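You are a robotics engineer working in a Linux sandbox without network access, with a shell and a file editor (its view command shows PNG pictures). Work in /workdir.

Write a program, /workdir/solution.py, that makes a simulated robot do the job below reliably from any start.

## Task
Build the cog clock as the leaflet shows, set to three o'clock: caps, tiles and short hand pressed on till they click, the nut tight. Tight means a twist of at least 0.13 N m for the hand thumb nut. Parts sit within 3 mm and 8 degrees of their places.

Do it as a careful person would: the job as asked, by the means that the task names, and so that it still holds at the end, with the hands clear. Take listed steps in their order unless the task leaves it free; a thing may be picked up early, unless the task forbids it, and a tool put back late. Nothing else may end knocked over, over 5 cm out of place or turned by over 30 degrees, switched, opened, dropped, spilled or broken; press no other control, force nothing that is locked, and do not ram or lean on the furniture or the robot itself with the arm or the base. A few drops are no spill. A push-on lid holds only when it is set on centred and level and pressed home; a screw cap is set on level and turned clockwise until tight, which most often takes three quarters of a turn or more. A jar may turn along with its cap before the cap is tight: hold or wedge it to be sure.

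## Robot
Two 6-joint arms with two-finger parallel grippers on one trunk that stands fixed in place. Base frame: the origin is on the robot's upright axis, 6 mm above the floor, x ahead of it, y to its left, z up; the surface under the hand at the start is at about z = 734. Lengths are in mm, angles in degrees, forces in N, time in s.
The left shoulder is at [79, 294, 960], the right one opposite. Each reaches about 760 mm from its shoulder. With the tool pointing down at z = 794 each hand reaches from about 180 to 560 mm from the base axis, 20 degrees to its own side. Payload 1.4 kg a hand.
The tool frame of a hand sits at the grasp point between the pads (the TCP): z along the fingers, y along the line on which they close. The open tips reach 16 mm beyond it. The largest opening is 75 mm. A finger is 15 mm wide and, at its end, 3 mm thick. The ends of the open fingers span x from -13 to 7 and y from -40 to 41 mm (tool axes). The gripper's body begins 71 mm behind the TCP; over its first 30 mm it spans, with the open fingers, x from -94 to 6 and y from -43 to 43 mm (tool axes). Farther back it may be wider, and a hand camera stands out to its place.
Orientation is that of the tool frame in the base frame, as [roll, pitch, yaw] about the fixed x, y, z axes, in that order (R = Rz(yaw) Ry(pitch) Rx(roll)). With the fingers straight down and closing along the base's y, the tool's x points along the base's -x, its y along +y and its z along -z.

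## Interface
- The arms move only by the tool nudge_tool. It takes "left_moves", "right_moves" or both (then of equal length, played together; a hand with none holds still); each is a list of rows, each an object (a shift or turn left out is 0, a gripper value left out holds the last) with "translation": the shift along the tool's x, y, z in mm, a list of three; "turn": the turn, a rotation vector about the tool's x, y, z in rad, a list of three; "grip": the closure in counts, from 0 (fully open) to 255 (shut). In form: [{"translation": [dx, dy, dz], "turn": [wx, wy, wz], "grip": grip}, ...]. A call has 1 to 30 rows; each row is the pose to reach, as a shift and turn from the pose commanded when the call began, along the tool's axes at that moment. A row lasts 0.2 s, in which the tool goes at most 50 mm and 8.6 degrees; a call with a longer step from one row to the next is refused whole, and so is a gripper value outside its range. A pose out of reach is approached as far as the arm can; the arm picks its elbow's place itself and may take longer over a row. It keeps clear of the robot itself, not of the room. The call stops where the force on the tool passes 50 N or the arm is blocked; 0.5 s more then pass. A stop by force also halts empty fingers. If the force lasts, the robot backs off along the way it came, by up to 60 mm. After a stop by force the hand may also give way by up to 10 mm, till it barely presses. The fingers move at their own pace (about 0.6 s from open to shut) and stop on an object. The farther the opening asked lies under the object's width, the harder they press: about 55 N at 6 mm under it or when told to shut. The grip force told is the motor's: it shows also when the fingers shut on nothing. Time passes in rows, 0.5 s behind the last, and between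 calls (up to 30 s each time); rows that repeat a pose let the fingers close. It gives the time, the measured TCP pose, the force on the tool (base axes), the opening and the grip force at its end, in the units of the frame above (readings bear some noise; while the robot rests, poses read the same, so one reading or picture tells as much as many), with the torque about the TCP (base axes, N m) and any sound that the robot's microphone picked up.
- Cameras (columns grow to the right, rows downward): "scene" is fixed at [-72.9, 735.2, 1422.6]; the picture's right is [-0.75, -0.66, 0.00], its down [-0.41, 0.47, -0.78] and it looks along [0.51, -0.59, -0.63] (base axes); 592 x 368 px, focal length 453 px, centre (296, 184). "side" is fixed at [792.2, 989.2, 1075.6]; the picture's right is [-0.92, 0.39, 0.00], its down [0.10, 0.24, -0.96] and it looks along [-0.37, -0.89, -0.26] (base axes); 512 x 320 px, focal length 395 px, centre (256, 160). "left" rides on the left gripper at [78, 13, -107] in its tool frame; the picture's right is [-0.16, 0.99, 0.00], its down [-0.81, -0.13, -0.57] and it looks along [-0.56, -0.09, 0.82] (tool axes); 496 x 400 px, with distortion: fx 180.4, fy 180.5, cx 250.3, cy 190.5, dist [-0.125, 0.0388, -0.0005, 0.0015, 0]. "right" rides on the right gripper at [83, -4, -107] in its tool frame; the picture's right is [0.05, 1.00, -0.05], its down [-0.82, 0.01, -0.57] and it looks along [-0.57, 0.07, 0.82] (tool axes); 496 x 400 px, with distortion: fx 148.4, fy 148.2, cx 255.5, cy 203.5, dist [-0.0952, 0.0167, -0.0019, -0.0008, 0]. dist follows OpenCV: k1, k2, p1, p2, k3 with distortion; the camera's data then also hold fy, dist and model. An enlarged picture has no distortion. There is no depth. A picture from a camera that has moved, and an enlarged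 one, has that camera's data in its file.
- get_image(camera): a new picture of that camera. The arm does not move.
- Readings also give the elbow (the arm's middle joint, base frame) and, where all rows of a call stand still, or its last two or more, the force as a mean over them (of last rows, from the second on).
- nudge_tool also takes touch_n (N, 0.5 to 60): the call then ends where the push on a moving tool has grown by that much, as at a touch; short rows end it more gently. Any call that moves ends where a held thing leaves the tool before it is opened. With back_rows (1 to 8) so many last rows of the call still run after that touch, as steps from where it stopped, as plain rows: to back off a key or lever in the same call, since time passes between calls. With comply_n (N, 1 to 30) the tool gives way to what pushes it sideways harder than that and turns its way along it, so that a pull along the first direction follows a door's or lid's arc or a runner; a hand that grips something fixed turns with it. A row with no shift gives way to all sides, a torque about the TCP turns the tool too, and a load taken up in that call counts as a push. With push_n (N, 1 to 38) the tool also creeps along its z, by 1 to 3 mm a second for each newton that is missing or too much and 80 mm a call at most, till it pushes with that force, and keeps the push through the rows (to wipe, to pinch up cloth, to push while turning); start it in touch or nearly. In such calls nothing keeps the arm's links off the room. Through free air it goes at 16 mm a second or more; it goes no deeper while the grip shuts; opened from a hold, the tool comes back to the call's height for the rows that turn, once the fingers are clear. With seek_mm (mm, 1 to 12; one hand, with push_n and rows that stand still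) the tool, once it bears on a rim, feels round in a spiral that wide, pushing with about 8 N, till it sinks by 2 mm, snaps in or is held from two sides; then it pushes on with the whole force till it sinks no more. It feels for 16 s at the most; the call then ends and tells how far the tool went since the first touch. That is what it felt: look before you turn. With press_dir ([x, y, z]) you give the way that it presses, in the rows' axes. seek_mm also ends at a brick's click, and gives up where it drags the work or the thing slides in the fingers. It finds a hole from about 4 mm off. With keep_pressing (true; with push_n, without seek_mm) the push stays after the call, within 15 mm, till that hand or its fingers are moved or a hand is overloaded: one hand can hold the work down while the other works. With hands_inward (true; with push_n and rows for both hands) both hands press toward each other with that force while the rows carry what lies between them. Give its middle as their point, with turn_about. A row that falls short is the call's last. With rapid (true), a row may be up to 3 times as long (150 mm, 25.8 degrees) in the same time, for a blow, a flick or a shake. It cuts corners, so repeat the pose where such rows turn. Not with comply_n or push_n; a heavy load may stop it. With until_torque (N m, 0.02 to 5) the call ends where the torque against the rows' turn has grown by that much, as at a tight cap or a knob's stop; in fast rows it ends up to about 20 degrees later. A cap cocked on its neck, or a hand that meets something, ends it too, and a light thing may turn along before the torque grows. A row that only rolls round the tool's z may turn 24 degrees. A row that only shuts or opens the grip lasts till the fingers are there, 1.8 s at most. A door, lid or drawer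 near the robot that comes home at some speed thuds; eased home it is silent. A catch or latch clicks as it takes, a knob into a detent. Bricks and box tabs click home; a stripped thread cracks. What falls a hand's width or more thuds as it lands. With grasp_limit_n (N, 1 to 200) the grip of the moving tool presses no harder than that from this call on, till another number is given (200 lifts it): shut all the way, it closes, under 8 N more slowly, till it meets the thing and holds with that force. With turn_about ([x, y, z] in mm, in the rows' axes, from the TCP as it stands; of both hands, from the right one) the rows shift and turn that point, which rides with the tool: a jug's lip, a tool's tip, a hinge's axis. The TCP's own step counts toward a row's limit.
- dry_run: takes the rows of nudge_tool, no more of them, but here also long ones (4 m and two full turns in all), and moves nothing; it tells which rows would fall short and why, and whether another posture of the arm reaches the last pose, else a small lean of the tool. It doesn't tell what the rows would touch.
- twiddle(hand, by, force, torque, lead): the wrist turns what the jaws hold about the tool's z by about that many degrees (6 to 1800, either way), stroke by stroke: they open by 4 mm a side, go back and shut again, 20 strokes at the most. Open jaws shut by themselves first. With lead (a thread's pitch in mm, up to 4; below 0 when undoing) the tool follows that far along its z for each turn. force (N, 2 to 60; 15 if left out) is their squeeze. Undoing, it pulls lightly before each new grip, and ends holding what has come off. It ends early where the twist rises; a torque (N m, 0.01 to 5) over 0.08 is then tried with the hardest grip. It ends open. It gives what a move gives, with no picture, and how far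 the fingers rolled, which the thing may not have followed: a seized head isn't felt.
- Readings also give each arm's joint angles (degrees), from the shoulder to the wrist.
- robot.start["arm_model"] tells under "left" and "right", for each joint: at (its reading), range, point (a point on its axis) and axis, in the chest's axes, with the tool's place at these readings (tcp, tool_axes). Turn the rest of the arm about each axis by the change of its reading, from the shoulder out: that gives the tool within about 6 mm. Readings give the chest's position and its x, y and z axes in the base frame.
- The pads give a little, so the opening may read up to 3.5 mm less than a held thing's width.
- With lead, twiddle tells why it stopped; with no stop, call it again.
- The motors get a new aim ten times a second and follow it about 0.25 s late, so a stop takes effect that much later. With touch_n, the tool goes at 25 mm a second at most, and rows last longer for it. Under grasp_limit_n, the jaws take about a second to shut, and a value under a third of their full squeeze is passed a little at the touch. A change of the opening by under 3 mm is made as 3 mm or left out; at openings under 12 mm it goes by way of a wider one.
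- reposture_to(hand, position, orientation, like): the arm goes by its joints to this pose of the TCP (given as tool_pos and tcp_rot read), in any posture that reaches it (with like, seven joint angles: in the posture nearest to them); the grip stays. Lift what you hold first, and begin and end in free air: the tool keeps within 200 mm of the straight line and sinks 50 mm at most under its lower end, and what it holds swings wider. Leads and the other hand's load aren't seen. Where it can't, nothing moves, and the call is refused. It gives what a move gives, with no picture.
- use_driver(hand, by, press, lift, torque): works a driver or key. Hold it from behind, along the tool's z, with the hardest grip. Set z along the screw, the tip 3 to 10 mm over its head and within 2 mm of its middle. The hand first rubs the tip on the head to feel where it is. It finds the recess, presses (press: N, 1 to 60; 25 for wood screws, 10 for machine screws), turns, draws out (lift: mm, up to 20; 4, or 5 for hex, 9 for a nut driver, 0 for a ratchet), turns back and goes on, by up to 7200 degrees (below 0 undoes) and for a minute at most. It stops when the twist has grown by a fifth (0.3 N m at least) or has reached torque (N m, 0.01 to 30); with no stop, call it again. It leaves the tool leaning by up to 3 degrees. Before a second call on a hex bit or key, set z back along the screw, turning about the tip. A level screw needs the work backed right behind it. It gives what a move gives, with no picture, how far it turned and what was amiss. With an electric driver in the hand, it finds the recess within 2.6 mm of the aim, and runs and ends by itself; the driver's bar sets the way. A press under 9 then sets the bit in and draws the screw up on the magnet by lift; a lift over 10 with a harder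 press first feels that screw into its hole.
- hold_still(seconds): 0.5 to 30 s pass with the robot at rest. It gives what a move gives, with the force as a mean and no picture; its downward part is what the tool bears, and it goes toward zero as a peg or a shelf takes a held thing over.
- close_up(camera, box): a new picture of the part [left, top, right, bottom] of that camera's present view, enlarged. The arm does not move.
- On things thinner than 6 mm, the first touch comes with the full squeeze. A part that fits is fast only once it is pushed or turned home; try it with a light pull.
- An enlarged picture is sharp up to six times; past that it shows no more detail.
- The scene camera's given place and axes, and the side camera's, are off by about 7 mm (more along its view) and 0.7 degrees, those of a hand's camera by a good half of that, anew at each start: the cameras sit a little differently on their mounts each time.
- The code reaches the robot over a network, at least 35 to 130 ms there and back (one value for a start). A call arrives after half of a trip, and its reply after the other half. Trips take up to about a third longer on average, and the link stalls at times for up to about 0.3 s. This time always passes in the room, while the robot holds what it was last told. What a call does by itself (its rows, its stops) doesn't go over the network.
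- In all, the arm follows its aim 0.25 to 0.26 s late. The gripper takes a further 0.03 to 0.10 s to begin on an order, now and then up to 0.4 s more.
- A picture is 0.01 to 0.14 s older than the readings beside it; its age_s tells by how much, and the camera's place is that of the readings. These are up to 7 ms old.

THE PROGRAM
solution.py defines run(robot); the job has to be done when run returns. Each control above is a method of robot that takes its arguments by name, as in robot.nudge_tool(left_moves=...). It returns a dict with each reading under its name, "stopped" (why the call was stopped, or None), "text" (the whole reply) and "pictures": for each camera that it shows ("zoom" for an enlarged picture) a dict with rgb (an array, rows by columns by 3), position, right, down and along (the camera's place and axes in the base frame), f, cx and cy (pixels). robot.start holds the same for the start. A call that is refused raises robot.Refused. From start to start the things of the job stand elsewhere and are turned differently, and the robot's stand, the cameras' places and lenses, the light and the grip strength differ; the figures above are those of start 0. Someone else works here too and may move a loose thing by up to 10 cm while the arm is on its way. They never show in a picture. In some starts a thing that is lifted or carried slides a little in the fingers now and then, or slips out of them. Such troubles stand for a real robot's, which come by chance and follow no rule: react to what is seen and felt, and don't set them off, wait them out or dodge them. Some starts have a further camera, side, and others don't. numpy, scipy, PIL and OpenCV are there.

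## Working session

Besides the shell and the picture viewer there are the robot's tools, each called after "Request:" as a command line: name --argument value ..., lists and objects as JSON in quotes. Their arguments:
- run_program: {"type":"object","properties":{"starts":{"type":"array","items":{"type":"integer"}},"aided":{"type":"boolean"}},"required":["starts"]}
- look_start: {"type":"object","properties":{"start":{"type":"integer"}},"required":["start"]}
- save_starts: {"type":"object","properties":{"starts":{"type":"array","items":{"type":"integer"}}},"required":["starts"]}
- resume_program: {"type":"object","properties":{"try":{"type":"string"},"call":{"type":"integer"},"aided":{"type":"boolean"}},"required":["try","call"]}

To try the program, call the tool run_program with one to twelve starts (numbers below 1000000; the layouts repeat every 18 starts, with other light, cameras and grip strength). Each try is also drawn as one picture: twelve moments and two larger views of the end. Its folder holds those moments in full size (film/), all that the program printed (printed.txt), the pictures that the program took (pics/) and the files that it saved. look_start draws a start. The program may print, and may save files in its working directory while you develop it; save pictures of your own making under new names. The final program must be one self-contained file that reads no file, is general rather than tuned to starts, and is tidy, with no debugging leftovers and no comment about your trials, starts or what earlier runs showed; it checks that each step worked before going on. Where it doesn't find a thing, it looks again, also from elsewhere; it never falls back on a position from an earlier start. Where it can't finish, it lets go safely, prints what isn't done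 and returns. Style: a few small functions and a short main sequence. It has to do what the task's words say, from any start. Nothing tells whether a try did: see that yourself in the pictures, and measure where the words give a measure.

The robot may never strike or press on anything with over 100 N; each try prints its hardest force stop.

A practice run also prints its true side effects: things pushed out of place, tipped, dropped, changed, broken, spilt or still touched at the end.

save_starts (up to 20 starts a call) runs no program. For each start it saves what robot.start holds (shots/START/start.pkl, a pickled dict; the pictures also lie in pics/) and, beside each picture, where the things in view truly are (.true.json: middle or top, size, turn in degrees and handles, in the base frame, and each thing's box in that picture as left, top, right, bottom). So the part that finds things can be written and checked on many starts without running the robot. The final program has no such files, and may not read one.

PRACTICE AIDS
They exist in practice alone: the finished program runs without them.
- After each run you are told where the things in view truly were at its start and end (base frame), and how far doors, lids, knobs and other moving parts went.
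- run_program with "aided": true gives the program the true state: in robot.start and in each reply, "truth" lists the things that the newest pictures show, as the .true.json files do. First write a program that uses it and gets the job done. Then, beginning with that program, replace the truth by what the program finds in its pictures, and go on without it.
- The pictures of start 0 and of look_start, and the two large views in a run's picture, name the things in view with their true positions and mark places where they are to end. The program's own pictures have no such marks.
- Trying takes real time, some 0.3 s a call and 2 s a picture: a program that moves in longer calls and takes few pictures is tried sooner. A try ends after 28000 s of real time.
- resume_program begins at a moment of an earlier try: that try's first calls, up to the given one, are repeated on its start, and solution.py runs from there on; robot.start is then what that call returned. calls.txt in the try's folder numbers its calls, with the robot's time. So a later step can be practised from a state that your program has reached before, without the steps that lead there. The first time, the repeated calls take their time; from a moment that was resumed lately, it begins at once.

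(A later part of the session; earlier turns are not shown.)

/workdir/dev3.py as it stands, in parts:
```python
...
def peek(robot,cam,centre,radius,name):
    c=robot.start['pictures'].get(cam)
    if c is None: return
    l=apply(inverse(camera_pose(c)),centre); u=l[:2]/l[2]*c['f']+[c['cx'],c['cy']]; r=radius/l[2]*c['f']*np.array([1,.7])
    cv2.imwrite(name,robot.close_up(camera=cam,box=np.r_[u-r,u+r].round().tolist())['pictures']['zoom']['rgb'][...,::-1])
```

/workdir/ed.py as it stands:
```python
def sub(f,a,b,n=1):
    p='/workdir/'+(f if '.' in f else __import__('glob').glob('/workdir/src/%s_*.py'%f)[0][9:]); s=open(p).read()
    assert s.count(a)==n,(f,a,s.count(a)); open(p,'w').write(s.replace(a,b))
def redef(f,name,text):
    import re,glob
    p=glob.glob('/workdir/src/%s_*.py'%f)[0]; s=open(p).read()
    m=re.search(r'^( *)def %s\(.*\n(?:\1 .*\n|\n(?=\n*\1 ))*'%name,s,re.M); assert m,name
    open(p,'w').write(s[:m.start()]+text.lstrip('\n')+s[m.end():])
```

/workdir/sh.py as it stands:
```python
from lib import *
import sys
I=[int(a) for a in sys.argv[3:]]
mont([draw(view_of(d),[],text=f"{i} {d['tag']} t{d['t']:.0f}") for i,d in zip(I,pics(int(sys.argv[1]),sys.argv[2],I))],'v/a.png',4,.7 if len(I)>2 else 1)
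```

Request:
run_program --starts '[73,78,79,81,82,83,84,85,86,87,88,89]'

```text
start 73: the program ran to its end; ended at 80 s after 49 calls; force stops 0; side effects: none; picture: runs/042_start73/film.png
truly, at the start (base frame, mm): copper cog wheel middle [555.0, 480.0, 750.0], turned 67.0 degrees; silver cog wheel middle [358.0, 378.0, 750.0], turned -29.0 degrees; teal cog wheel middle [702.0, 428.0, 740.0], turned 158.0 degrees; gold cog wheel middle [320.0, 505.0, 750.0], turned 158.0 degrees; red cog wheel middle [417.0, 476.0, 750.0], turned 46.0 degrees; blue cog wheel middle [483.0, 378.0, 750.0], turned 83.0 degrees; long clock hand middle [632.0, 18.0, 749.0], turned -45.0 degrees; arbor cap middle [471.0, 7.0, 750.0], turned -25.0 degrees; arbor cap middle [477.0, -93.0, 750.0], turned 132.0 degrees; number twelve tile middle [404.0, -194.0, 749.0], turned -70.0 degrees; number three tile middle [371.0, -112.0, 749.0], turned -18.0 degrees; number six tile middle [526.0, -6.0, 749.0], turned 125.0 degrees; number nine tile middle [490.0, -159.0, 749.0], turned 141.0 degrees; short clock hand middle [336.0, -32.0, 738.0], turned -87.0 degrees; hand thumb nut middle [347.0, 122.0, 749.0], turned 161.0 degrees; clock panel middle [500.0, 167.0, 788.0], turned -85.0 degrees
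truly, at the end (base frame, mm): copper cog wheel middle [555.0, 480.0, 750.0], turned 67.0 degrees; silver cog wheel middle [358.0, 378.0, 750.0], turned -29.0 degrees; teal cog wheel middle [702.0, 428.0, 740.0], turned 158.0 degrees; gold cog wheel middle [320.0, 505.0, 750.0], turned 158.0 degrees; red cog wheel middle [417.0, 476.0, 750.0], turned 46.0 degrees; blue cog wheel middle [483.0, 378.0, 750.0], turned 83.0 degrees; long clock hand middle [632.0, 18.0, 749.0], turned -45.0 degrees; arbor cap middle [471.0, 7.0, 750.0], turned -25.0 degrees; arbor cap middle [477.0, -93.0, 750.0], turned 132.0 degrees; number twelve tile middle [404.0, -194.0, 749.0], turned -70.0 degrees; number three tile middle [371.0, -112.0, 749.0], turned -18.0 degrees; number six tile middle [526.0, -6.0, 749.0], turned 125.0 degrees; number nine tile middle [490.0, -159.0, 749.0], turned 141.0 degrees; short clock hand middle [336.0, -32.0, 738.0], turned -87.0 degrees; hand thumb nut middle [347.0, 122.0, 749.0], turned 161.0 degrees; clock panel middle [500.0, 167.0, 788.0], turned -85.0 degrees

start 78: the program ran to its end; ended at 1164 s after 820 calls; force stops 0; side effects: none; picture: runs/042_start78/film.png
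truly, at the start (base frame, mm): copper cog wheel middle [345.0, 302.0, 765.0], turned -170.0 degrees; silver cog wheel middle [534.0, 345.0, 765.0], turned -102.0 degrees; teal cog wheel middle [613.0, 391.0, 765.0], turned -92.0 degrees; gold cog wheel middle [473.0, 288.0, 765.0], turned 10.0 degrees; red cog wheel middle [524.0, 430.0, 765.0], turned -119.0 degrees; blue cog wheel middle [367.0, 497.0, 765.0], turned 10.0 degrees; long clock hand middle [565.0, -89.0, 764.0], turned 121.0 degrees; arbor cap middle [465.0, -159.0, 765.0], turned 167.0 degrees; arbor cap middle [305.0, -35.0, 754.0], turned 150.0 degrees; arbor cap middle [303.0, 13.0, 757.0], turned -77.0 degrees; number twelve tile middle [410.0, -183.0, 765.0], turned 127.0 degrees; number three tile middle [300.0, -78.0, 754.0], turned -34.0 degrees; number six tile middle [350.0, -238.0, 765.0], turned 42.0 degrees; number nine tile middle [393.0, -229.0, 765.0], turned 130.0 degrees; short clock hand middle [476.0, -88.0, 764.0], turned 28.0 degrees; hand thumb nut middle [368.0, -82.0, 765.0], turned -173.0 degrees
truly, at the end (base frame, mm): copper cog wheel middle [500.0, 172.0, 794.0], turned 173.0 degrees; silver cog wheel middle [499.0, 86.0, 794.0], turned -128.0 degrees; teal cog wheel middle [426.0, 130.0, 794.0], turned -127.0 degrees; gold cog wheel middle [524.0, 128.0, 807.0], turned -7.0 degrees; red cog wheel middle [451.0, 172.0, 807.0], turned -151.0 degrees; blue cog wheel middle [450.0, 87.0, 807.0], turned -43.0 degrees; long clock hand middle [509.0, 129.0, 840.0], turned -1.0 degrees; arbor cap middle [450.0, 87.0, 818.0], turned -164.0 degrees; arbor cap middle [451.0, 172.0, 818.0], turned 131.0 degrees; arbor cap middle [524.0, 128.0, 818.0], turned 148.0 degrees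; number twelve tile middle [571.0, 127.0, 792.0], turned -91.0 degrees; number three tile middle [473.0, 33.0, 792.0], turned -91.0 degrees; number six tile middle [379.0, 131.0, 792.0], turned -90.0 degrees; number nine tile middle [477.0, 225.0, 792.0], turned -91.0 degrees; short clock hand middle [474.0, 107.0, 831.0], turned -91.0 degrees; hand thumb nut middle [475.0, 129.0, 848.0], turned 145.0 degrees

start 79: the program ran to its end; ended at 83 s after 49 calls; force stops 0; side effects: none; picture: runs/042_start79/film.png
truly, at the start (base frame, mm): copper cog wheel middle [235.0, 265.0, 761.0], turned -108.0 degrees; silver cog wheel middle [375.0, 286.0, 761.0], turned 164.0 degrees; teal cog wheel middle [442.0, 445.0, 761.0], turned -84.0 degrees; gold cog wheel middle [486.0, 293.0, 761.0], turned 132.0 degrees; red cog wheel middle [215.0, 358.0, 761.0], turned 94.0 degrees; blue cog wheel middle [336.0, 436.0, 761.0], turned 55.0 degrees; long clock hand middle [507.0, -121.0, 759.0], turned -140.0 degrees; arbor cap middle [414.0, -297.0, 750.0], turned 163.0 degrees; arbor cap middle [255.0, 13.0, 760.0], turned -59.0 degrees; arbor cap middle [258.0, -106.0, 750.0], turned 91.0 degrees; number twelve tile middle [296.0, -222.0, 760.0], turned 86.0 degrees; number three tile middle [431.0, -246.0, 760.0], turned -14.0 degrees; number six tile middle [319.0, -278.0, 760.0], turned 147.0 degrees; number nine tile middle [356.0, -135.0, 760.0], turned 156.0 degrees; short clock hand middle [297.0, -142.0, 759.0], turned -6.0 degrees; hand thumb nut middle [397.0, -127.0, 760.0], turned -145.0 degrees
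truly, at the end (base frame, mm): copper cog wheel middle [235.0, 265.0, 761.0], turned -108.0 degrees; silver cog wheel middle [375.0, 286.0, 761.0], turned 164.0 degrees; teal cog wheel middle [442.0, 445.0, 761.0], turned -84.0 degrees; gold cog wheel middle [486.0, 293.0, 761.0], turned 132.0 degrees; red cog wheel middle [215.0, 358.0, 761.0], turned 94.0 degrees; blue cog wheel middle [336.0, 436.0, 761.0], turned 55.0 degrees; long clock hand middle [507.0, -121.0, 759.0], turned -140.0 degrees; arbor cap middle [414.0, -297.0, 750.0], turned 163.0 degrees; arbor cap middle [255.0, 13.0, 760.0], turned -59.0 degrees; arbor cap middle [258.0, -106.0, 750.0], turned 91.0 degrees; number twelve tile middle [296.0, -222.0, 760.0], turned 86.0 degrees; number three tile middle [431.0, -246.0, 760.0], turned -14.0 degrees; number six tile middle [319.0, -278.0, 760.0], turned 147.0 degrees; number nine tile middle [356.0, -135.0, 760.0], turned 156.0 degrees; short clock hand middle [297.0, -142.0, 759.0], turned -6.0 degrees; hand thumb nut middle [397.0, -127.0, 760.0], turned -145.0 degrees

start 81: the program ran to its end; ended at 84 s after 49 calls; force stops 0; side effects: none; picture: runs/042_start81/film.png
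truly, at the start (base frame, mm): copper cog wheel middle [246.0, 302.0, 754.0], turned 107.0 degrees; silver cog wheel middle [468.0, 410.0, 756.0], turned -18.0 degrees; teal cog wheel middle [581.0, 270.0, 752.0], turned -52.0 degrees; gold cog wheel middle [314.0, 369.0, 756.0], turned 89.0 degrees; red cog wheel middle [400.0, 249.0, 756.0], turned 109.0 degrees; blue cog wheel middle [450.0, 324.0, 756.0], turned -69.0 degrees; long clock hand middle [595.0, -153.0, 754.0], turned 24.0 degrees; arbor cap middle [508.0, -245.0, 756.0], turned 103.0 degrees; arbor cap middle [303.0, 43.0, 756.0], turned -107.0 degrees; arbor cap middle [365.0, -56.0, 756.0], turned 81.0 degrees; number twelve tile middle [400.0, -269.0, 755.0], turned -36.0 degrees; number three tile middle [292.0, -8.0, 755.0], turned -105.0 degrees; number six tile middle [427.0, -308.0, 751.0], turned 82.0 degrees; number nine tile middle [339.0, -269.0, 755.0], turned 104.0 degrees; short clock hand middle [458.0, -87.0, 755.0], turned 51.0 degrees; hand thumb nut middle [368.0, -135.0, 755.0], turned 143.0 degrees
truly, at the end (base frame, mm): copper cog wheel middle [246.0, 302.0, 754.0], turned 107.0 degrees; silver cog wheel middle [468.0, 410.0, 756.0], turned -18.0 degrees; teal cog wheel middle [581.0, 270.0, 752.0], turned -52.0 degrees; gold cog wheel middle [314.0, 369.0, 756.0], turned 89.0 degrees; red cog wheel middle [400.0, 249.0, 756.0], turned 109.0 degrees; blue cog wheel middle [450.0, 324.0, 756.0], turned -69.0 degrees; long clock hand middle [595.0, -153.0, 754.0], turned 24.0 degrees; arbor cap middle [508.0, -245.0, 756.0], turned 103.0 degrees; arbor cap middle [303.0, 43.0, 756.0], turned -107.0 degrees; arbor cap middle [365.0, -56.0, 756.0], turned 81.0 degrees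; number twelve tile middle [400.0, -269.0, 755.0], turned -36.0 degrees; number three tile middle [292.0, -8.0, 755.0], turned -105.0 degrees; number six tile middle [427.0, -308.0, 751.0], turned 82.0 degrees; number nine tile middle [339.0, -269.0, 755.0], turned 104.0 degrees; short clock hand middle [458.0, -87.0, 755.0], turned 51.0 degrees; hand thumb nut middle [368.0, -135.0, 755.0], turned 143.0 degrees

start 82: the program ran to its end; ended at 1167 s after 854 calls; force stops 0; side effects: none; picture: runs/042_start82/film.png
truly, at the start (base frame, mm): copper cog wheel middle [267.0, 153.0, 762.0], turned -8.0 degrees; silver cog wheel middle [331.0, 320.0, 766.0], turned 178.0 degrees; teal cog wheel middle [389.0, 267.0, 766.0], turned 89.0 degrees; gold cog wheel middle [432.0, 329.0, 766.0], turned -73.0 degrees; red cog wheel middle [506.0, 198.0, 766.0], turned 105.0 degrees; blue cog wheel middle [523.0, 336.0, 766.0], turned -96.0 degrees; long clock hand middle [597.0, -213.0, 754.0], turned -99.0 degrees; arbor cap middle [232.0, -203.0, 755.0], turned -140.0 degrees; arbor cap middle [237.0, -129.0, 755.0], turned 106.0 degrees; arbor cap middle [320.0, -377.0, 755.0], turned 142.0 degrees; number twelve tile middle [253.0, -234.0, 765.0], turned 25.0 degrees; number three tile middle [305.0, -302.0, 765.0], turned 152.0 degrees; number six tile middle [449.0, -179.0, 765.0], turned 169.0 degrees; number nine tile middle [268.0, -321.0, 765.0], turned -75.0 degrees; short clock hand middle [339.0, -234.0, 765.0], turned 164.0 degrees; hand thumb nut middle [481.0, -326.0, 765.0], turned -65.0 degrees
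truly, at the end (base frame, mm): copper cog wheel middle [452.0, 31.0, 793.0], turned 24.0 degrees; silver cog wheel middle [444.0, -50.0, 793.0], turned 157.0 degrees; teal cog wheel middle [378.0, -2.0, 793.0], turned 50.0 degrees; gold cog wheel middle [471.0, -11.0, 806.0], turned -113.0 degrees; red cog wheel middle [405.0, 36.0, 806.0], turned 84.0 degrees; blue cog wheel middle [397.0, -45.0, 806.0], turned -150.0 degrees; long clock hand middle [457.0, -10.0, 837.0], turned -7.0 degrees; arbor cap middle [405.0, 36.0, 817.0], turned -50.0 degrees; arbor cap middle [471.0, -11.0, 817.0], turned -125.0 degrees; arbor cap middle [397.0, -45.0, 817.0], turned -104.0 degrees; number twelve tile middle [516.0, -16.0, 792.0], turned -95.0 degrees; number three tile middle [415.0, -98.0, 792.0], turned -96.0 degrees; number six tile middle [333.0, 3.0, 792.0], turned -96.0 degrees; number nine tile middle [434.0, 85.0, 792.0], turned -96.0 degrees; short clock hand middle [423.0, -27.0, 829.0], turned -95.0 degrees; hand thumb nut middle [425.0, -7.0, 845.0], turned -169.0 degrees

start 83: the program ran to its end; ended at 83 s after 49 calls; force stops 0; side effects: none; picture: runs/042_start83/film.png
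truly, at the start (base frame, mm): copper cog wheel middle [564.0, 444.0, 753.0], turned 103.0 degrees; silver cog wheel middle [492.0, 387.0, 753.0], turned -83.0 degrees; teal cog wheel middle [350.0, 289.0, 753.0], turned -80.0 degrees; gold cog wheel middle [394.0, 490.0, 749.0], turned -44.0 degrees; red cog wheel middle [335.0, 208.0, 748.0], turned -40.0 degrees; blue cog wheel middle [606.0, 334.0, 753.0], turned 82.0 degrees; long clock hand middle [630.0, 0.0, 751.0], turned -127.0 degrees; arbor cap middle [382.0, -118.0, 742.0], turned -136.0 degrees; arbor cap middle [385.0, 90.0, 753.0], turned -126.0 degrees; number twelve tile middle [464.0, -97.0, 752.0], turned 142.0 degrees; number three tile middle [538.0, -59.0, 752.0], turned 65.0 degrees; number six tile middle [474.0, -260.0, 741.0], turned 174.0 degrees; number nine tile middle [401.0, -264.0, 741.0], turned 99.0 degrees; short clock hand middle [586.0, -235.0, 741.0], turned 171.0 degrees; clock panel middle [537.0, 134.0, 793.0], turned -83.0 degrees; clock board middle [522.0, 133.0, 742.0], turned -83.0 degrees
truly, at the end (base frame, mm): copper cog wheel middle [564.0, 444.0, 753.0], turned 103.0 degrees; silver cog wheel middle [492.0, 387.0, 753.0], turned -83.0 degrees; teal cog wheel middle [350.0, 289.0, 753.0], turned -80.0 degrees; gold cog wheel middle [394.0, 490.0, 749.0], turned -44.0 degrees; red cog wheel middle [335.0, 208.0, 748.0], turned -40.0 degrees; blue cog wheel middle [606.0, 334.0, 753.0], turned 82.0 degrees; long clock hand middle [630.0, 0.0, 751.0], turned -127.0 degrees; arbor cap middle [487.0, -78.0, 753.0], turned 45.0 degrees; arbor cap middle [382.0, -118.0, 742.0], turned -136.0 degrees; arbor cap middle [385.0, 90.0, 753.0], turned -126.0 degrees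; number twelve tile middle [464.0, -97.0, 752.0], turned 142.0 degrees; number three tile middle [538.0, -59.0, 752.0], turned 65.0 degrees; number six tile middle [474.0, -260.0, 741.0], turned 174.0 degrees; number nine tile middle [401.0, -264.0, 741.0], turned 99.0 degrees; short clock hand middle [586.0, -235.0, 741.0], turned 171.0 degrees; clock panel middle [537.0, 134.0, 793.0], turned -83.0 degrees

start 84: the program ran to its end; ended at 83 s after 49 calls; force stops 0; side effects: none; picture: runs/042_start84/film.png
truly, at the start (base frame, mm): copper cog wheel middle [406.0, 201.0, 752.0], turned -10.0 degrees; silver cog wheel middle [542.0, 182.0, 752.0], turned -118.0 degrees; teal cog wheel middle [456.0, 295.0, 752.0], turned 85.0 degrees; gold cog wheel middle [458.0, 375.0, 752.0], turned 73.0 degrees; red cog wheel middle [545.0, 358.0, 752.0], turned -124.0 degrees; blue cog wheel middle [328.0, 232.0, 752.0], turned 159.0 degrees; long clock hand middle [505.0, -175.0, 750.0], turned -82.0 degrees; arbor cap middle [247.0, -304.0, 741.0], turned -86.0 degrees; arbor cap middle [298.0, -242.0, 751.0], turned 139.0 degrees; arbor cap middle [367.0, -300.0, 751.0], turned 31.0 degrees; number twelve tile middle [290.0, -153.0, 751.0], turned -47.0 degrees; number three tile middle [286.0, -321.0, 751.0], turned 68.0 degrees; number six tile middle [336.0, -199.0, 751.0], turned 46.0 degrees; number nine tile middle [299.0, -4.0, 751.0], turned -14.0 degrees; short clock hand middle [420.0, -191.0, 750.0], turned 102.0 degrees; hand thumb nut middle [421.0, -272.0, 751.0], turned -123.0 degrees
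truly, at the end (base frame, mm): copper cog wheel middle [406.0, 201.0, 752.0], turned -10.0 degrees; silver cog wheel middle [542.0, 182.0, 752.0], turned -118.0 degrees; teal cog wheel middle [456.0, 295.0, 752.0], turned 85.0 degrees; gold cog wheel middle [458.0, 375.0, 752.0], turned 73.0 degrees; red cog wheel middle [545.0, 358.0, 752.0], turned -124.0 degrees; blue cog wheel middle [328.0, 232.0, 752.0], turned 159.0 degrees; long clock hand middle [505.0, -175.0, 750.0], turned -82.0 degrees; arbor cap middle [247.0, -304.0, 741.0], turned -86.0 degrees; arbor cap middle [298.0, -242.0, 751.0], turned 139.0 degrees; arbor cap middle [367.0, -300.0, 751.0], turned 31.0 degrees; number twelve tile middle [290.0, -153.0, 751.0], turned -47.0 degrees; number three tile middle [286.0, -321.0, 751.0], turned 68.0 degrees; number six tile middle [336.0, -199.0, 751.0], turned 46.0 degrees; number nine tile middle [299.0, -4.0, 751.0], turned -14.0 degrees; short clock hand middle [420.0, -191.0, 750.0], turned 102.0 degrees; hand thumb nut middle [421.0, -272.0, 751.0], turned -123.0 degrees

start 85: the program ran to its end; ended at 83 s after 49 calls; force stops 0; side effects: none; picture: runs/042_start85/film.png
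truly, at the start (base frame, mm): copper cog wheel middle [287.0, 448.0, 751.0], turned 33.0 degrees; silver cog wheel middle [531.0, 463.0, 751.0], turned 126.0 degrees; teal cog wheel middle [453.0, 384.0, 751.0], turned 20.0 degrees; gold cog wheel middle [528.0, 394.0, 751.0], turned -102.0 degrees; red cog wheel middle [324.0, 351.0, 751.0], turned -16.0 degrees; blue cog wheel middle [471.0, 512.0, 751.0], turned 63.0 degrees; long clock hand middle [615.0, -81.0, 749.0], turned -107.0 degrees; arbor cap middle [434.0, -189.0, 751.0], turned -107.0 degrees; arbor cap middle [333.0, -78.0, 751.0], turned 168.0 degrees; number twelve tile middle [339.0, -181.0, 750.0], turned 61.0 degrees; number three tile middle [372.0, -258.0, 740.0], turned -176.0 degrees; number six tile middle [287.0, 159.0, 740.0], turned -4.0 degrees; number nine tile middle [397.0, -34.0, 750.0], turned -103.0 degrees; short clock hand middle [493.0, -44.0, 750.0], turned -154.0 degrees; hand thumb nut middle [393.0, -71.0, 750.0], turned 125.0 degrees; clock panel middle [468.0, 184.0, 790.0], turned -85.0 degrees
truly, at the end (base frame, mm): copper cog wheel middle [287.0, 448.0, 751.0], turned 33.0 degrees; silver cog wheel middle [531.0, 463.0, 751.0], turned 126.0 degrees; teal cog wheel middle [453.0, 384.0, 751.0], turned 20.0 degrees; gold cog wheel middle [528.0, 394.0, 751.0], turned -102.0 degrees; red cog wheel middle [324.0, 351.0, 751.0], turned -16.0 degrees; blue cog wheel middle [471.0, 512.0, 751.0], turned 63.0 degrees; long clock hand middle [615.0, -81.0, 749.0], turned -107.0 degrees; arbor cap middle [434.0, -189.0, 751.0], turned -107.0 degrees; arbor cap middle [333.0, -78.0, 751.0], turned 168.0 degrees; number twelve tile middle [339.0, -181.0, 750.0], turned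 61.0 degrees; number three tile middle [372.0, -258.0, 740.0], turned -176.0 degrees; number six tile middle [287.0, 159.0, 740.0], turned -4.0 degrees; number nine tile middle [397.0, -34.0, 750.0], turned -103.0 degrees; short clock hand middle [493.0, -44.0, 750.0], turned -154.0 degrees; hand thumb nut middle [393.0, -71.0, 750.0], turned 125.0 degrees; clock panel middle [468.0, 184.0, 790.0], turned -85.0 degrees

start 86: the program ran to its end; ended at 2710 s after 2505 calls; force stops 0; side effects: none; picture: runs/042_start86/film.png
truly, at the start (base frame, mm): copper cog wheel middle [516.0, 353.0, 765.0], turned -136.0 degrees; silver cog wheel middle [411.0, 388.0, 765.0], turned -19.0 degrees; teal cog wheel middle [705.0, 320.0, 761.0], turned -27.0 degrees; gold cog wheel middle [643.0, 397.0, 765.0], turned 110.0 degrees; red cog wheel middle [407.0, 295.0, 765.0], turned 173.0 degrees; blue cog wheel middle [532.0, 450.0, 765.0], turned 79.0 degrees; long clock hand middle [685.0, -57.0, 763.0], turned 44.0 degrees; arbor cap middle [499.0, -92.0, 765.0], turned -91.0 degrees; arbor cap middle [603.0, -124.0, 765.0], turned -154.0 degrees; arbor cap middle [364.0, -180.0, 755.0], turned -99.0 degrees; number twelve tile middle [429.0, -234.0, 764.0], turned -166.0 degrees; number three tile middle [435.0, -80.0, 764.0], turned -28.0 degrees; number six tile middle [419.0, -170.0, 764.0], turned -95.0 degrees; number nine tile middle [365.0, -241.0, 759.0], turned 100.0 degrees; short clock hand middle [364.0, -122.0, 764.0], turned 172.0 degrees; hand thumb nut middle [545.0, -67.0, 764.0], turned -179.0 degrees
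truly, at the end (base frame, mm): copper cog wheel middle [551.0, 377.0, 794.0], turned -151.0 degrees; silver cog wheel middle [569.0, 294.0, 794.0], turned -42.0 degrees; teal cog wheel middle [487.0, 320.0, 794.0], turned -32.0 degrees; gold cog wheel middle [584.0, 341.0, 807.0], turned 100.0 degrees; red cog wheel middle [503.0, 367.0, 807.0], turned 123.0 degrees; blue cog wheel middle [521.0, 283.0, 807.0], turned 49.0 degrees; long clock hand middle [533.0, 319.0, 795.0], turned -51.0 degrees; arbor cap middle [503.0, 367.0, 818.0], turned -49.0 degrees; arbor cap middle [521.0, 283.0, 820.0], turned -89.0 degrees; number twelve tile middle [631.0, 350.0, 792.0], turned -78.0 degrees; number three tile middle [556.0, 236.0, 792.0], turned -78.0 degrees; number six tile middle [442.0, 310.0, 792.0], turned -79.0 degrees; number nine tile middle [516.0, 425.0, 792.0], turned -78.0 degrees; short clock hand middle [540.0, 309.0, 831.0], turned -78.0 degrees; hand thumb nut middle [545.0, -67.0, 764.0], turned -179.0 degrees; clock board middle [532.0, 125.0, 754.0], turned -90.0 degrees

start 87: the program ran to its end; ended at 1179 s after 897 calls; force stops 0; side effects: none; picture: runs/042_start87/film.png
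truly, at the start (base frame, mm): copper cog wheel middle [355.0, 182.0, 754.0], turned 15.0 degrees; silver cog wheel middle [595.0, 427.0, 756.0], turned -59.0 degrees; teal cog wheel middle [530.0, 249.0, 756.0], turned -71.0 degrees; gold cog wheel middle [628.0, 326.0, 756.0], turned -127.0 degrees; red cog wheel middle [391.0, 403.0, 756.0], turned 114.0 degrees; blue cog wheel middle [474.0, 388.0, 756.0], turned 14.0 degrees; long clock hand middle [586.0, -322.0, 754.0], turned -44.0 degrees; arbor cap middle [506.0, -95.0, 756.0], turned -98.0 degrees; arbor cap middle [345.0, 62.0, 745.0], turned 84.0 degrees; arbor cap middle [531.0, -230.0, 756.0], turned 141.0 degrees; number twelve tile middle [396.0, -58.0, 755.0], turned -69.0 degrees; number three tile middle [374.0, -286.0, 755.0], turned -3.0 degrees; number six tile middle [373.0, -197.0, 755.0], turned -135.0 degrees; number nine tile middle [414.0, -277.0, 755.0], turned -96.0 degrees; short clock hand middle [455.0, -214.0, 755.0], turned 52.0 degrees; hand thumb nut middle [371.0, -140.0, 755.0], turned -10.0 degrees
truly, at the end (base frame, mm): copper cog wheel middle [543.0, 107.0, 784.0], turned 95.0 degrees; silver cog wheel middle [541.0, 26.0, 784.0], turned -103.0 degrees; teal cog wheel middle [472.0, 68.0, 784.0], turned -91.0 degrees; gold cog wheel middle [566.0, 66.0, 796.0], turned -157.0 degrees; red cog wheel middle [496.0, 108.0, 796.0], turned 65.0 degrees; blue cog wheel middle [494.0, 27.0, 796.0], turned -30.0 degrees; long clock hand middle [552.0, 67.0, 827.0], turned -2.0 degrees; arbor cap middle [496.0, 109.0, 807.0], turned -75.0 degrees; arbor cap middle [566.0, 66.0, 807.0], turned 61.0 degrees; arbor cap middle [494.0, 27.0, 807.0], turned 165.0 degrees; number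 twelve tile middle [611.0, 65.0, 782.0], turned -91.0 degrees; number three tile middle [517.0, -25.0, 782.0], turned -91.0 degrees; number six tile middle [427.0, 70.0, 782.0], turned -92.0 degrees; number nine tile middle [521.0, 160.0, 782.0], turned -91.0 degrees; short clock hand middle [518.0, 47.0, 819.0], turned -91.0 degrees; hand thumb nut middle [519.0, 68.0, 836.0], turned 25.0 degrees

start 88: the program ran to its end; ended at 2074 s after 1357 calls; force stops 0; side effects: none; picture: runs/042_start88/film.png
truly, at the start (base frame, mm): copper cog wheel middle [320.0, 219.0, 752.0], turned -25.0 degrees; silver cog wheel middle [536.0, 275.0, 752.0], turned 146.0 degrees; teal cog wheel middle [666.0, 395.0, 741.0], turned 127.0 degrees; gold cog wheel middle [289.0, 403.0, 751.0], turned -168.0 degrees; red cog wheel middle [302.0, 145.0, 752.0], turned 176.0 degrees; blue cog wheel middle [422.0, 363.0, 752.0], turned -76.0 degrees; long clock hand middle [606.0, -103.0, 750.0], turned 64.0 degrees; arbor cap middle [485.0, -176.0, 751.0], turned -154.0 degrees; arbor cap middle [311.0, -143.0, 751.0], turned -100.0 degrees; arbor cap middle [305.0, -48.0, 751.0], turned 1.0 degrees; number twelve tile middle [348.0, -335.0, 745.0], turned -52.0 degrees; number three tile middle [448.0, -114.0, 751.0], turned -109.0 degrees; number six tile middle [291.0, 28.0, 748.0], turned -33.0 degrees; number nine tile middle [421.0, -288.0, 751.0], turned -117.0 degrees; short clock hand middle [303.0, -209.0, 750.0], turned 100.0 degrees; hand thumb nut middle [374.0, -199.0, 751.0], turned -4.0 degrees
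truly, at the end (base frame, mm): copper cog wheel middle [476.0, 97.0, 780.0], turned -18.0 degrees; silver cog wheel middle [476.0, 12.0, 780.0], turned 115.0 degrees; teal cog wheel middle [402.0, 54.0, 780.0], turned 84.0 degrees; gold cog wheel middle [501.0, 54.0, 793.0], turned 79.0 degrees; red cog wheel middle [427.0, 97.0, 793.0], turned -169.0 degrees; blue cog wheel middle [428.0, 12.0, 793.0], turned -125.0 degrees; long clock hand middle [606.0, -103.0, 750.0], turned 64.0 degrees; arbor cap middle [485.0, -176.0, 751.0], turned -154.0 degrees; arbor cap middle [311.0, -143.0, 751.0], turned -100.0 degrees; arbor cap middle [305.0, -48.0, 751.0], turned 1.0 degrees; number twelve tile middle [348.0, -335.0, 745.0], turned -52.0 degrees; number three tile middle [448.0, -114.0, 751.0], turned -109.0 degrees; number six tile middle [290.0, 28.0, 748.0], turned -31.0 degrees; number nine tile middle [421.0, -288.0, 751.0], turned -117.0 degrees; short clock hand middle [303.0, -209.0, 750.0], turned 100.0 degrees; hand thumb nut middle [337.0, 209.0, 754.0], turned 161.0 degrees

start 89: the program ran to its end; ended at 79 s after 49 calls; force stops 0; side effects: none; picture: runs/042_start89/film.png
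truly, at the start (base frame, mm): copper cog wheel middle [407.0, 493.0, 755.0], turned -49.0 degrees; silver cog wheel middle [490.0, 409.0, 755.0], turned 37.0 degrees; teal cog wheel middle [678.0, 177.0, 744.0], turned -84.0 degrees; gold cog wheel middle [314.0, 172.0, 750.0], turned -172.0 degrees; red cog wheel middle [315.0, 442.0, 755.0], turned 92.0 degrees; blue cog wheel middle [348.0, 310.0, 755.0], turned 95.0 degrees; long clock hand middle [636.0, -12.0, 753.0], turned -54.0 degrees; arbor cap middle [349.0, -92.0, 743.0], turned 90.0 degrees; number twelve tile middle [454.0, -134.0, 754.0], turned 107.0 degrees; number three tile middle [425.0, 18.0, 754.0], turned -145.0 degrees; number six tile middle [406.0, -156.0, 754.0], turned -98.0 degrees; number nine tile middle [386.0, -75.0, 754.0], turned -37.0 degrees; short clock hand middle [503.0, -33.0, 753.0], turned -146.0 degrees; hand thumb nut middle [397.0, -203.0, 754.0], turned -71.0 degrees; clock panel middle [503.0, 163.0, 792.0], turned -83.0 degrees; clock board middle [489.0, 162.0, 744.0], turned -83.0 degrees
truly, at the end (base frame, mm): copper cog wheel middle [407.0, 493.0, 755.0], turned -49.0 degrees; silver cog wheel middle [490.0, 409.0, 755.0], turned 37.0 degrees; teal cog wheel middle [678.0, 177.0, 744.0], turned -84.0 degrees; gold cog wheel middle [314.0, 172.0, 750.0], turned -172.0 degrees; red cog wheel middle [315.0, 442.0, 755.0], turned 92.0 degrees; blue cog wheel middle [348.0, 310.0, 755.0], turned 95.0 degrees; long clock hand middle [636.0, -12.0, 753.0], turned -54.0 degrees; arbor cap middle [349.0, -92.0, 743.0], turned 90.0 degrees; number twelve tile middle [454.0, -134.0, 754.0], turned 107.0 degrees; number three tile middle [425.0, 18.0, 754.0],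 turned -145.0 degrees; number six tile middle [406.0, -156.0, 754.0], turned -98.0 degrees; number nine tile middle [386.0, -75.0, 754.0], turned -37.0 degrees; short clock hand middle [503.0, -33.0, 753.0], turned -146.0 degrees; hand thumb nut middle [397.0, -203.0, 754.0], turned -71.0 degrees; clock panel middle [503.0, 163.0, 792.0], turned -83.0 degrees; clock board middle [489.0, 162.0, 744.0], turned -83.0 degrees
```

```bash
cd /workdir && grep -H "Not done" runs/042_start*/log.txt | cut -c10-150; grep -H "Trying" runs/042_start{78,82,87}/log.txt | cut -c10-130; echo; sed -n '/PART cap at 4/,$p' runs/042_start88/log.txt | grep -v "  no \[" | head -48 | cut -c1-125; grep " id " runs/042_start88/log.txt | head -18 | grep -E "cap|nut" | cut -c1-125
```

```text
start73/log.txt:  74 c48 p23 Not done: -115.0 is not a number from 0 to 592. The nut is not tight; still to be put on: teal cog, silver cog, 
start79/log.txt:  77 c48 p23 Not done: -4.0 is not a number from 0 to 592. The nut is not tight; still to be put on: teal cog, silver cog, co
start81/log.txt:  77 c48 p23 Not done: -7.0 is not a number from 0 to 368. The nut is not tight; still to be put on: teal cog, silver cog, co
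start83/log.txt:  76 c48 p23 Not done: -21.0 is not a number from 0 to 368. The nut is not tight; still to be put on: teal cog, silver cog, c
start84/log.txt:  77 c48 p23 Not done: 658.0 is not a number from 0 to 592. The nut is not tight; still to be put on: teal cog, silver cog, c
start85/log.txt:  76 c48 p23 Not done: -17.0 is not a number from 0 to 592. The nut is not tight; still to be put on: teal cog, silver cog, c
start88/log.txt:2068 c1356 p1037 Not done: the cap at 4 could not be put on. The nut is not tight; still to be put on: cap at 4, cap at 8, ca
start89/log.txt:  72 c48 p23 Not done: -54.0 is not a number from 0 to 592. The nut is not tight; still to be put on: teal cog, silver cog, c
start78/log.txt: 479 c335 p191 Trying again: the cap at 12 is hard to make out.
start82/log.txt: 205 c141 p87 Trying again: stopped in row 7 (left hand): the held thing left the tool; the commanded pos
start82/log.txt: 205 c141 p87 Trying again: the silver cog is not in the fingers.
start82/log.txt: 418 c298 p154 Trying again: the fingers have missed the cap at 8.
start82/log.txt: 643 c435 p200 Trying again: stopped in row 7 (right hand): the held thing left the tool; the commanded p
start82/log.txt: 643 c435 p200 Trying again: the tile III is not in the fingers.

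 474 c308 p188 PART cap at 4
 474 c308 p188  plan right lean 10/10 j4 127 direct cost 0.7
 484 c311 p189   id nut [ 320. -129.] z-10.3 tilt 0 ( nut 0.46 nut 0.46 )
 484 c311 p189  search cap at 4 [ 313.7 -135.3  748.8]
 767 c525 p374 Trying again: the cap at 4 is nowhere to be seen.
 767 c525 p374  search cap at 4 [ 313.7 -135.3  748.8]
 925 c638 p469   id cap at 4 [ 378. -187.] z-10.0 tilt 176 ( cap at 4 0.37 nut 0.35 )
 925 c638 p469  plan right lean 155/21 j4 80 STAGED cost 16.0
 930 c640 p470   id cap at 4 [ 380. -188.] z-9.5 tilt 176 ( cap at 4 0.52 nut 0.50 )
 939 c649 p470   creep [-2.1  1.5  4.6] 8 [-1.   0.9  3.2] F [ 3.8  0.6 15.9]
 942 c652 p471   held 0.54 0.54 vis 1.0 open 16.0/13.8 15.6/52.9 [0.8 0.2 0.6 0.4 0.2 0.1]
 942 c652 p471   seatcost inf j4 14
 954 c656 p471  set down cap at 4 [362.  226.1 757.7]
 954 c656 p471  search cap at 4 [362.  226.1 757.7]
1110 c777 p576   id cap at 4 [349. 212.] z-1.4 tilt 95 ( cap at 4 0.33 cap at 4 0.26 )
1110 c777 p576  plan left lean 60/35 j4 99 STAGED cost 5.0
1118 c779 p577   id cap at 4 [351. 218.] z-6.5 tilt 4 ( cap at 4 0.35 cap at 4 0.34 )
1118 c779 p577  plan left lean 10/11 j4 128 direct cost 4.6
1124 c781 p578  search cap at 4 [351.2 217.4 747.2]
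1128 c784 p580   id cap at 4 [355. 218.] z-15.8 tilt 3 ( cap at 4 0.32 cap at 4 0.30 )
1128 c784 p580  plan left lean 10/7 j4 124 direct cost 24.0
1137 c787 p581   creep [-3.4  3.   6.8] 0 [-3.4  3.   6.8] F [-1.1  0.2 28.7]
1145 c790 p581 Trying again: the fingers have missed the cap at 4.
1145 c790 p581  search cap at 4 [354.9 217.7 737.8]
1409 c1007 p773 Trying again: the cap at 4 is nowhere to be seen.
1409 c1007 p773  search cap at 4 [354.9 217.7 737.8]
1688 c1230 p970 Trying again: the cap at 4 is nowhere to be seen.
1688 c1230 p970  search cap at 4 [354.9 217.7 737.8]
1700 c1239 p977   id cap at 4 [455. 176.] z+38.0 tilt 54 ( cap at 4 0.32 cap at 4 0.19 )
1700 c1239 p977  plan left lean 45/9 j4 49 direct cost 1.3
1710 c1240 p977    ! nudge_tool heard: thud
1710 c1241 p978  search cap at 4 [459.5 174.6 795.4]
1747 c1274 p1008   id cap at 4 [324. 217.] z+17.9 tilt 92 ( cap at 4 0.39 cap at 4 0.35 )
1747 c1274 p1008  plan left lean 60/32 j4 121 STAGED cost 4.3
1753 c1276 p1009   id cap at 4 [322. 214.] z+12.7 tilt 88 ( cap at 4 0.41 cap at 4 0.36 )
1756 c1277 p1009   creep [ 0.2 -0.4  0.7] 0 [ 0.2 -0.4  0.7] F [-1.2 -0.6  2.1]
1761 c1280 p1009 Trying again: the fingers have missed the cap at 4.
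1761 c1280 p1009  search cap at 4 [324.1 218.8 768.6]
1766 c1283 p1011   id cap at 4 [328. 220.] z-11.7 tilt 0 ( cap at 4 0.35 cap at 4 0.35 )
1766 c1283 p1011  plan left lean 10/10 j4 133 direct cost 15.5
1771 c1285 p1012  search cap at 4 [327.9 219.6 741.6]
1775 c1288 p1014   id cap at 4 [324. 215.] z+10.1 tilt 87 ( cap at 4 0.41 cap at 4 0.34 )
1775 c1288 p1014  plan left lean 50/37 j4 126 STAGED cost 3.5
1782 c1290 p1015   id cap at 4 [329. 232.] z+2.6 tilt 92 ( cap at 4 0.37 cap at 4 0.30 )
1782 c1290 p1015  plan right lean 45/47 j4 86 STAGED cost 3.8
1795 c1293 p1016   id cap at 4 [328. 214.] z+2.9 tilt 85 ( cap at 4 0.47 cap at 4 0.35 )
1795 c1293 p1016  plan left lean 50/35 j4 125 STAGED cost 3.3
1808 c1296 p1017   id cap at 4 [329. 230.] z+2.4 tilt 91 ( cap at 4 0.36 cap at 4 0.34 )
  82 c55 p29   id nut [ 379. -189.] z-3.4 tilt 0 ( nut 0.52 cap at 4 0.27 )
  82 c61 p35   id cap at 4 [ 314. -135.] z-4.5 tilt 0 ( cap at 4 0.62 nut 0.26 )
 101 c69 p42   id cap at 8 [ 491. -163.] z-4.9 tilt 0 ( cap at 8 0.60 nut 0.30 )
 113 c76 p47   id cap at 12 [305. -39.] z-2.8 tilt 0 ( cap at 12 0.62 nut 0.28 )
 144 c95 p62   id silver cog [528. 294.] z-2.3 tilt 0 ( silver cog 0.59 nut 0.25 )
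 152 c101 p67   id copper cog [312. 228.] z-3.3 tilt 0 ( copper cog 0.58 nut 0.55 )
```

```bash
cd /workdir && grep -E "PART|Trying|panel|   !" runs/042_start86/log.txt | grep -v "heard: snap" | cut -c1-130 | head -70
```

```text
 147 c113 p77 PART teal cog
 265 c189 p116 PART silver cog
 290 c207 p124 PART copper cog
 315 c226 p134 PART blue cog
 347 c249 p146 PART red cog
 377 c272 p158 PART gold cog
 407 c296 p170 PART cap at 4
 441 c323 p178 PART cap at 8
 466 c343 p186 PART cap at 12
 510 c367 p192   panel 0.47 [-0.6  4.1  0.1]
 521 c377 p196 PART tile IX
 603 c415 p209   panel 0.42 [ 0.1 -5.4 -0.3]
 612 c424 p213 PART tile VI
 651 c443 p220   panel 0.26 [-0.9 -0.9  0.3]
 651 c444 p221 PART tile III
 686 c463 p229 PART tile XII
 728 c486 p235   panel 0.35 [-0.7  5.1  0.2]
 744 c494 p238   panel 0.47 [-1.2 -5.5 -0.2]
 744 c495 p239 PART short hand
 767 c512 p243   panel 0.50 [-1.7  5.2 -0. ]
 785 c527 p251 PART long hand
 835 c552 p258   panel 0.06 [0. 0. 0.]
 835 c552 p258 Trying again: the panel is not to be made out.
 848 c553 p258    ! nudge_tool heard: pop
1095 c815 p491 Trying again: the long hand is nowhere to be seen.
1337 c1078 p728 Trying again: the long hand is nowhere to be seen.
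1588 c1343 p967 Trying again: the long hand is nowhere to be seen.
1842 c1615 p1213 Trying again: the long hand is nowhere to be seen.
2100 c1885 p1457 Trying again: the long hand is nowhere to be seen.
2350 c2147 p1693 Trying again: the long hand is nowhere to be seen.
2605 c2403 p1923 Trying again: the long hand is nowhere to be seen.
2710 c2505 p2015 END real 3600 s, in calls 2286, cpu 1288 rss 190 panel moved [-3.3  5.5 -0. ]
```

```bash
cd /workdir && python3 - <<'E'
from ed import *
sub('dev3.py',"box=np.r_[u-r,u+r].round().tolist())","box=np.clip([u-r,u+r],0,c['rgb'].shape[1::-1]).ravel().round().tolist())")
E
sed -n '/PART short hand/,$p' runs/042_start86/log.txt | grep -v "  no \[" | head -30 | cut -c1-135; python3 sh.py 42 86 250 251 253 255 256 257 258 259
```

```text
 744 c495 p239 PART short hand
 744 c495 p239  plan left lean 15/15 j4 49 direct cost 7.0
 751 c497 p240   id short hand [ 381. -121.] z+1.1 tilt 1 ( short hand 0.55 short hand 0.55 )
 759 c506 p240   creep [-4.   0.8 -1.2] 8 [ 0.4 -1.1 -0.8] F [ 5.1 -8.2  1.4]
 762 c509 p241   held 0.48 0.48 vis 1.0 open 16.1/8.3 15.4/52.2 [ 0.3 -0.1  0.1 -0.2 -0.2 -0.1]
 762 c509 p241   seatcost 1.2 j4 48
 767 c512 p243   panel 0.50 [-1.7  5.2 -0. ]
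 767 c512 p243   seat 0.46 0.50 [ 2.7 -8.8 24.2 -1.3 -0.6 -0.4] F [ 9.6 -3.6 -0.1]
 771 c515 p245   seat 0.46 0.50 [ 1.1 -1.3 16.8 -0.2  0.1 -0.3] F [-2.2  0.6 -1.5]
 775 c518 p247   seat 0.36 0.49 [-0.2  0.   8.9 -0.1  0.2 -0.2] F [ 3.7 -2.9  2. ]
 779 c521 p249   seat 0.24 0.47 [-1.1  0.2  0.8 -0.2  0.2  0. ] F [-1.9  0.5 -0.1]
 781 c522 p249    ! nudge_tool heard: snap
 782 c523 p249   press [13] clicked
 785 c527 p251   confirm 0.35 [-0.2  0.  -0.4] tilt 1 yaw -0.3
 785 c527 p251 PART long hand
 785 c527 p251  plan right lean 40/40 j4 48 STAGED cost 6.9
 795 c530 p252   id long hand [659. -67.] z-3.5 tilt 1 ( long hand 0.33 long hand 0.28 )
 798 c532 p252   creep [-2.5 -0.9  1. ] 1 [-0.2 -0.4  0.2] F [-11.4  -4.1   1.9]
 802 c535 p253   held 0.22 0.22 0.27 vis 1.0 open 16.8/14.6 16.8/51.9 [-0.4  0.  -0.3  6.3  0.   7.5]
 802 c535 p253   seatcost inf j4 14
 810 c539 p253  set down long hand [430.5 -25.8 766.6]
 810 c539 p253  plan left lean 15/15 j4 69 direct cost 0.3
 821 c542 p254   id long hand [431. -32.] z-2.7 tilt 1 ( long hand 0.42 long hand 0.42 )
 821 c542 p254  plan left lean 15/16 j4 67 direct cost 0.5
 824 c544 p255   id long hand [428. -33.] z-2.4 tilt 1 ( long hand 0.42 long hand 0.42 )
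 828 c546 p255   creep [-1.3 -0.1  1.3] 1 [-0.8 -0.3 -0.2] F [-1.8  2.6  1.7]
 831 c549 p256   held 0.25 0.25 0.27 vis 1.0 open 16.8/8.5 16.8/52.4 [-0.6  0.  -0.6 -0.6 -0.3 -0.3]
 831 c549 p256   seatcost 0.2 j4 56
 835 c551 p257   held 0.29 0.20 vis 1.0 open 16.8/8.5 16.8/51.3 [ 0.1  0.1  0.2  0.3  1.8 -0.5]
 835 c552 p258   panel 0.06 [0. 0. 0.]
```

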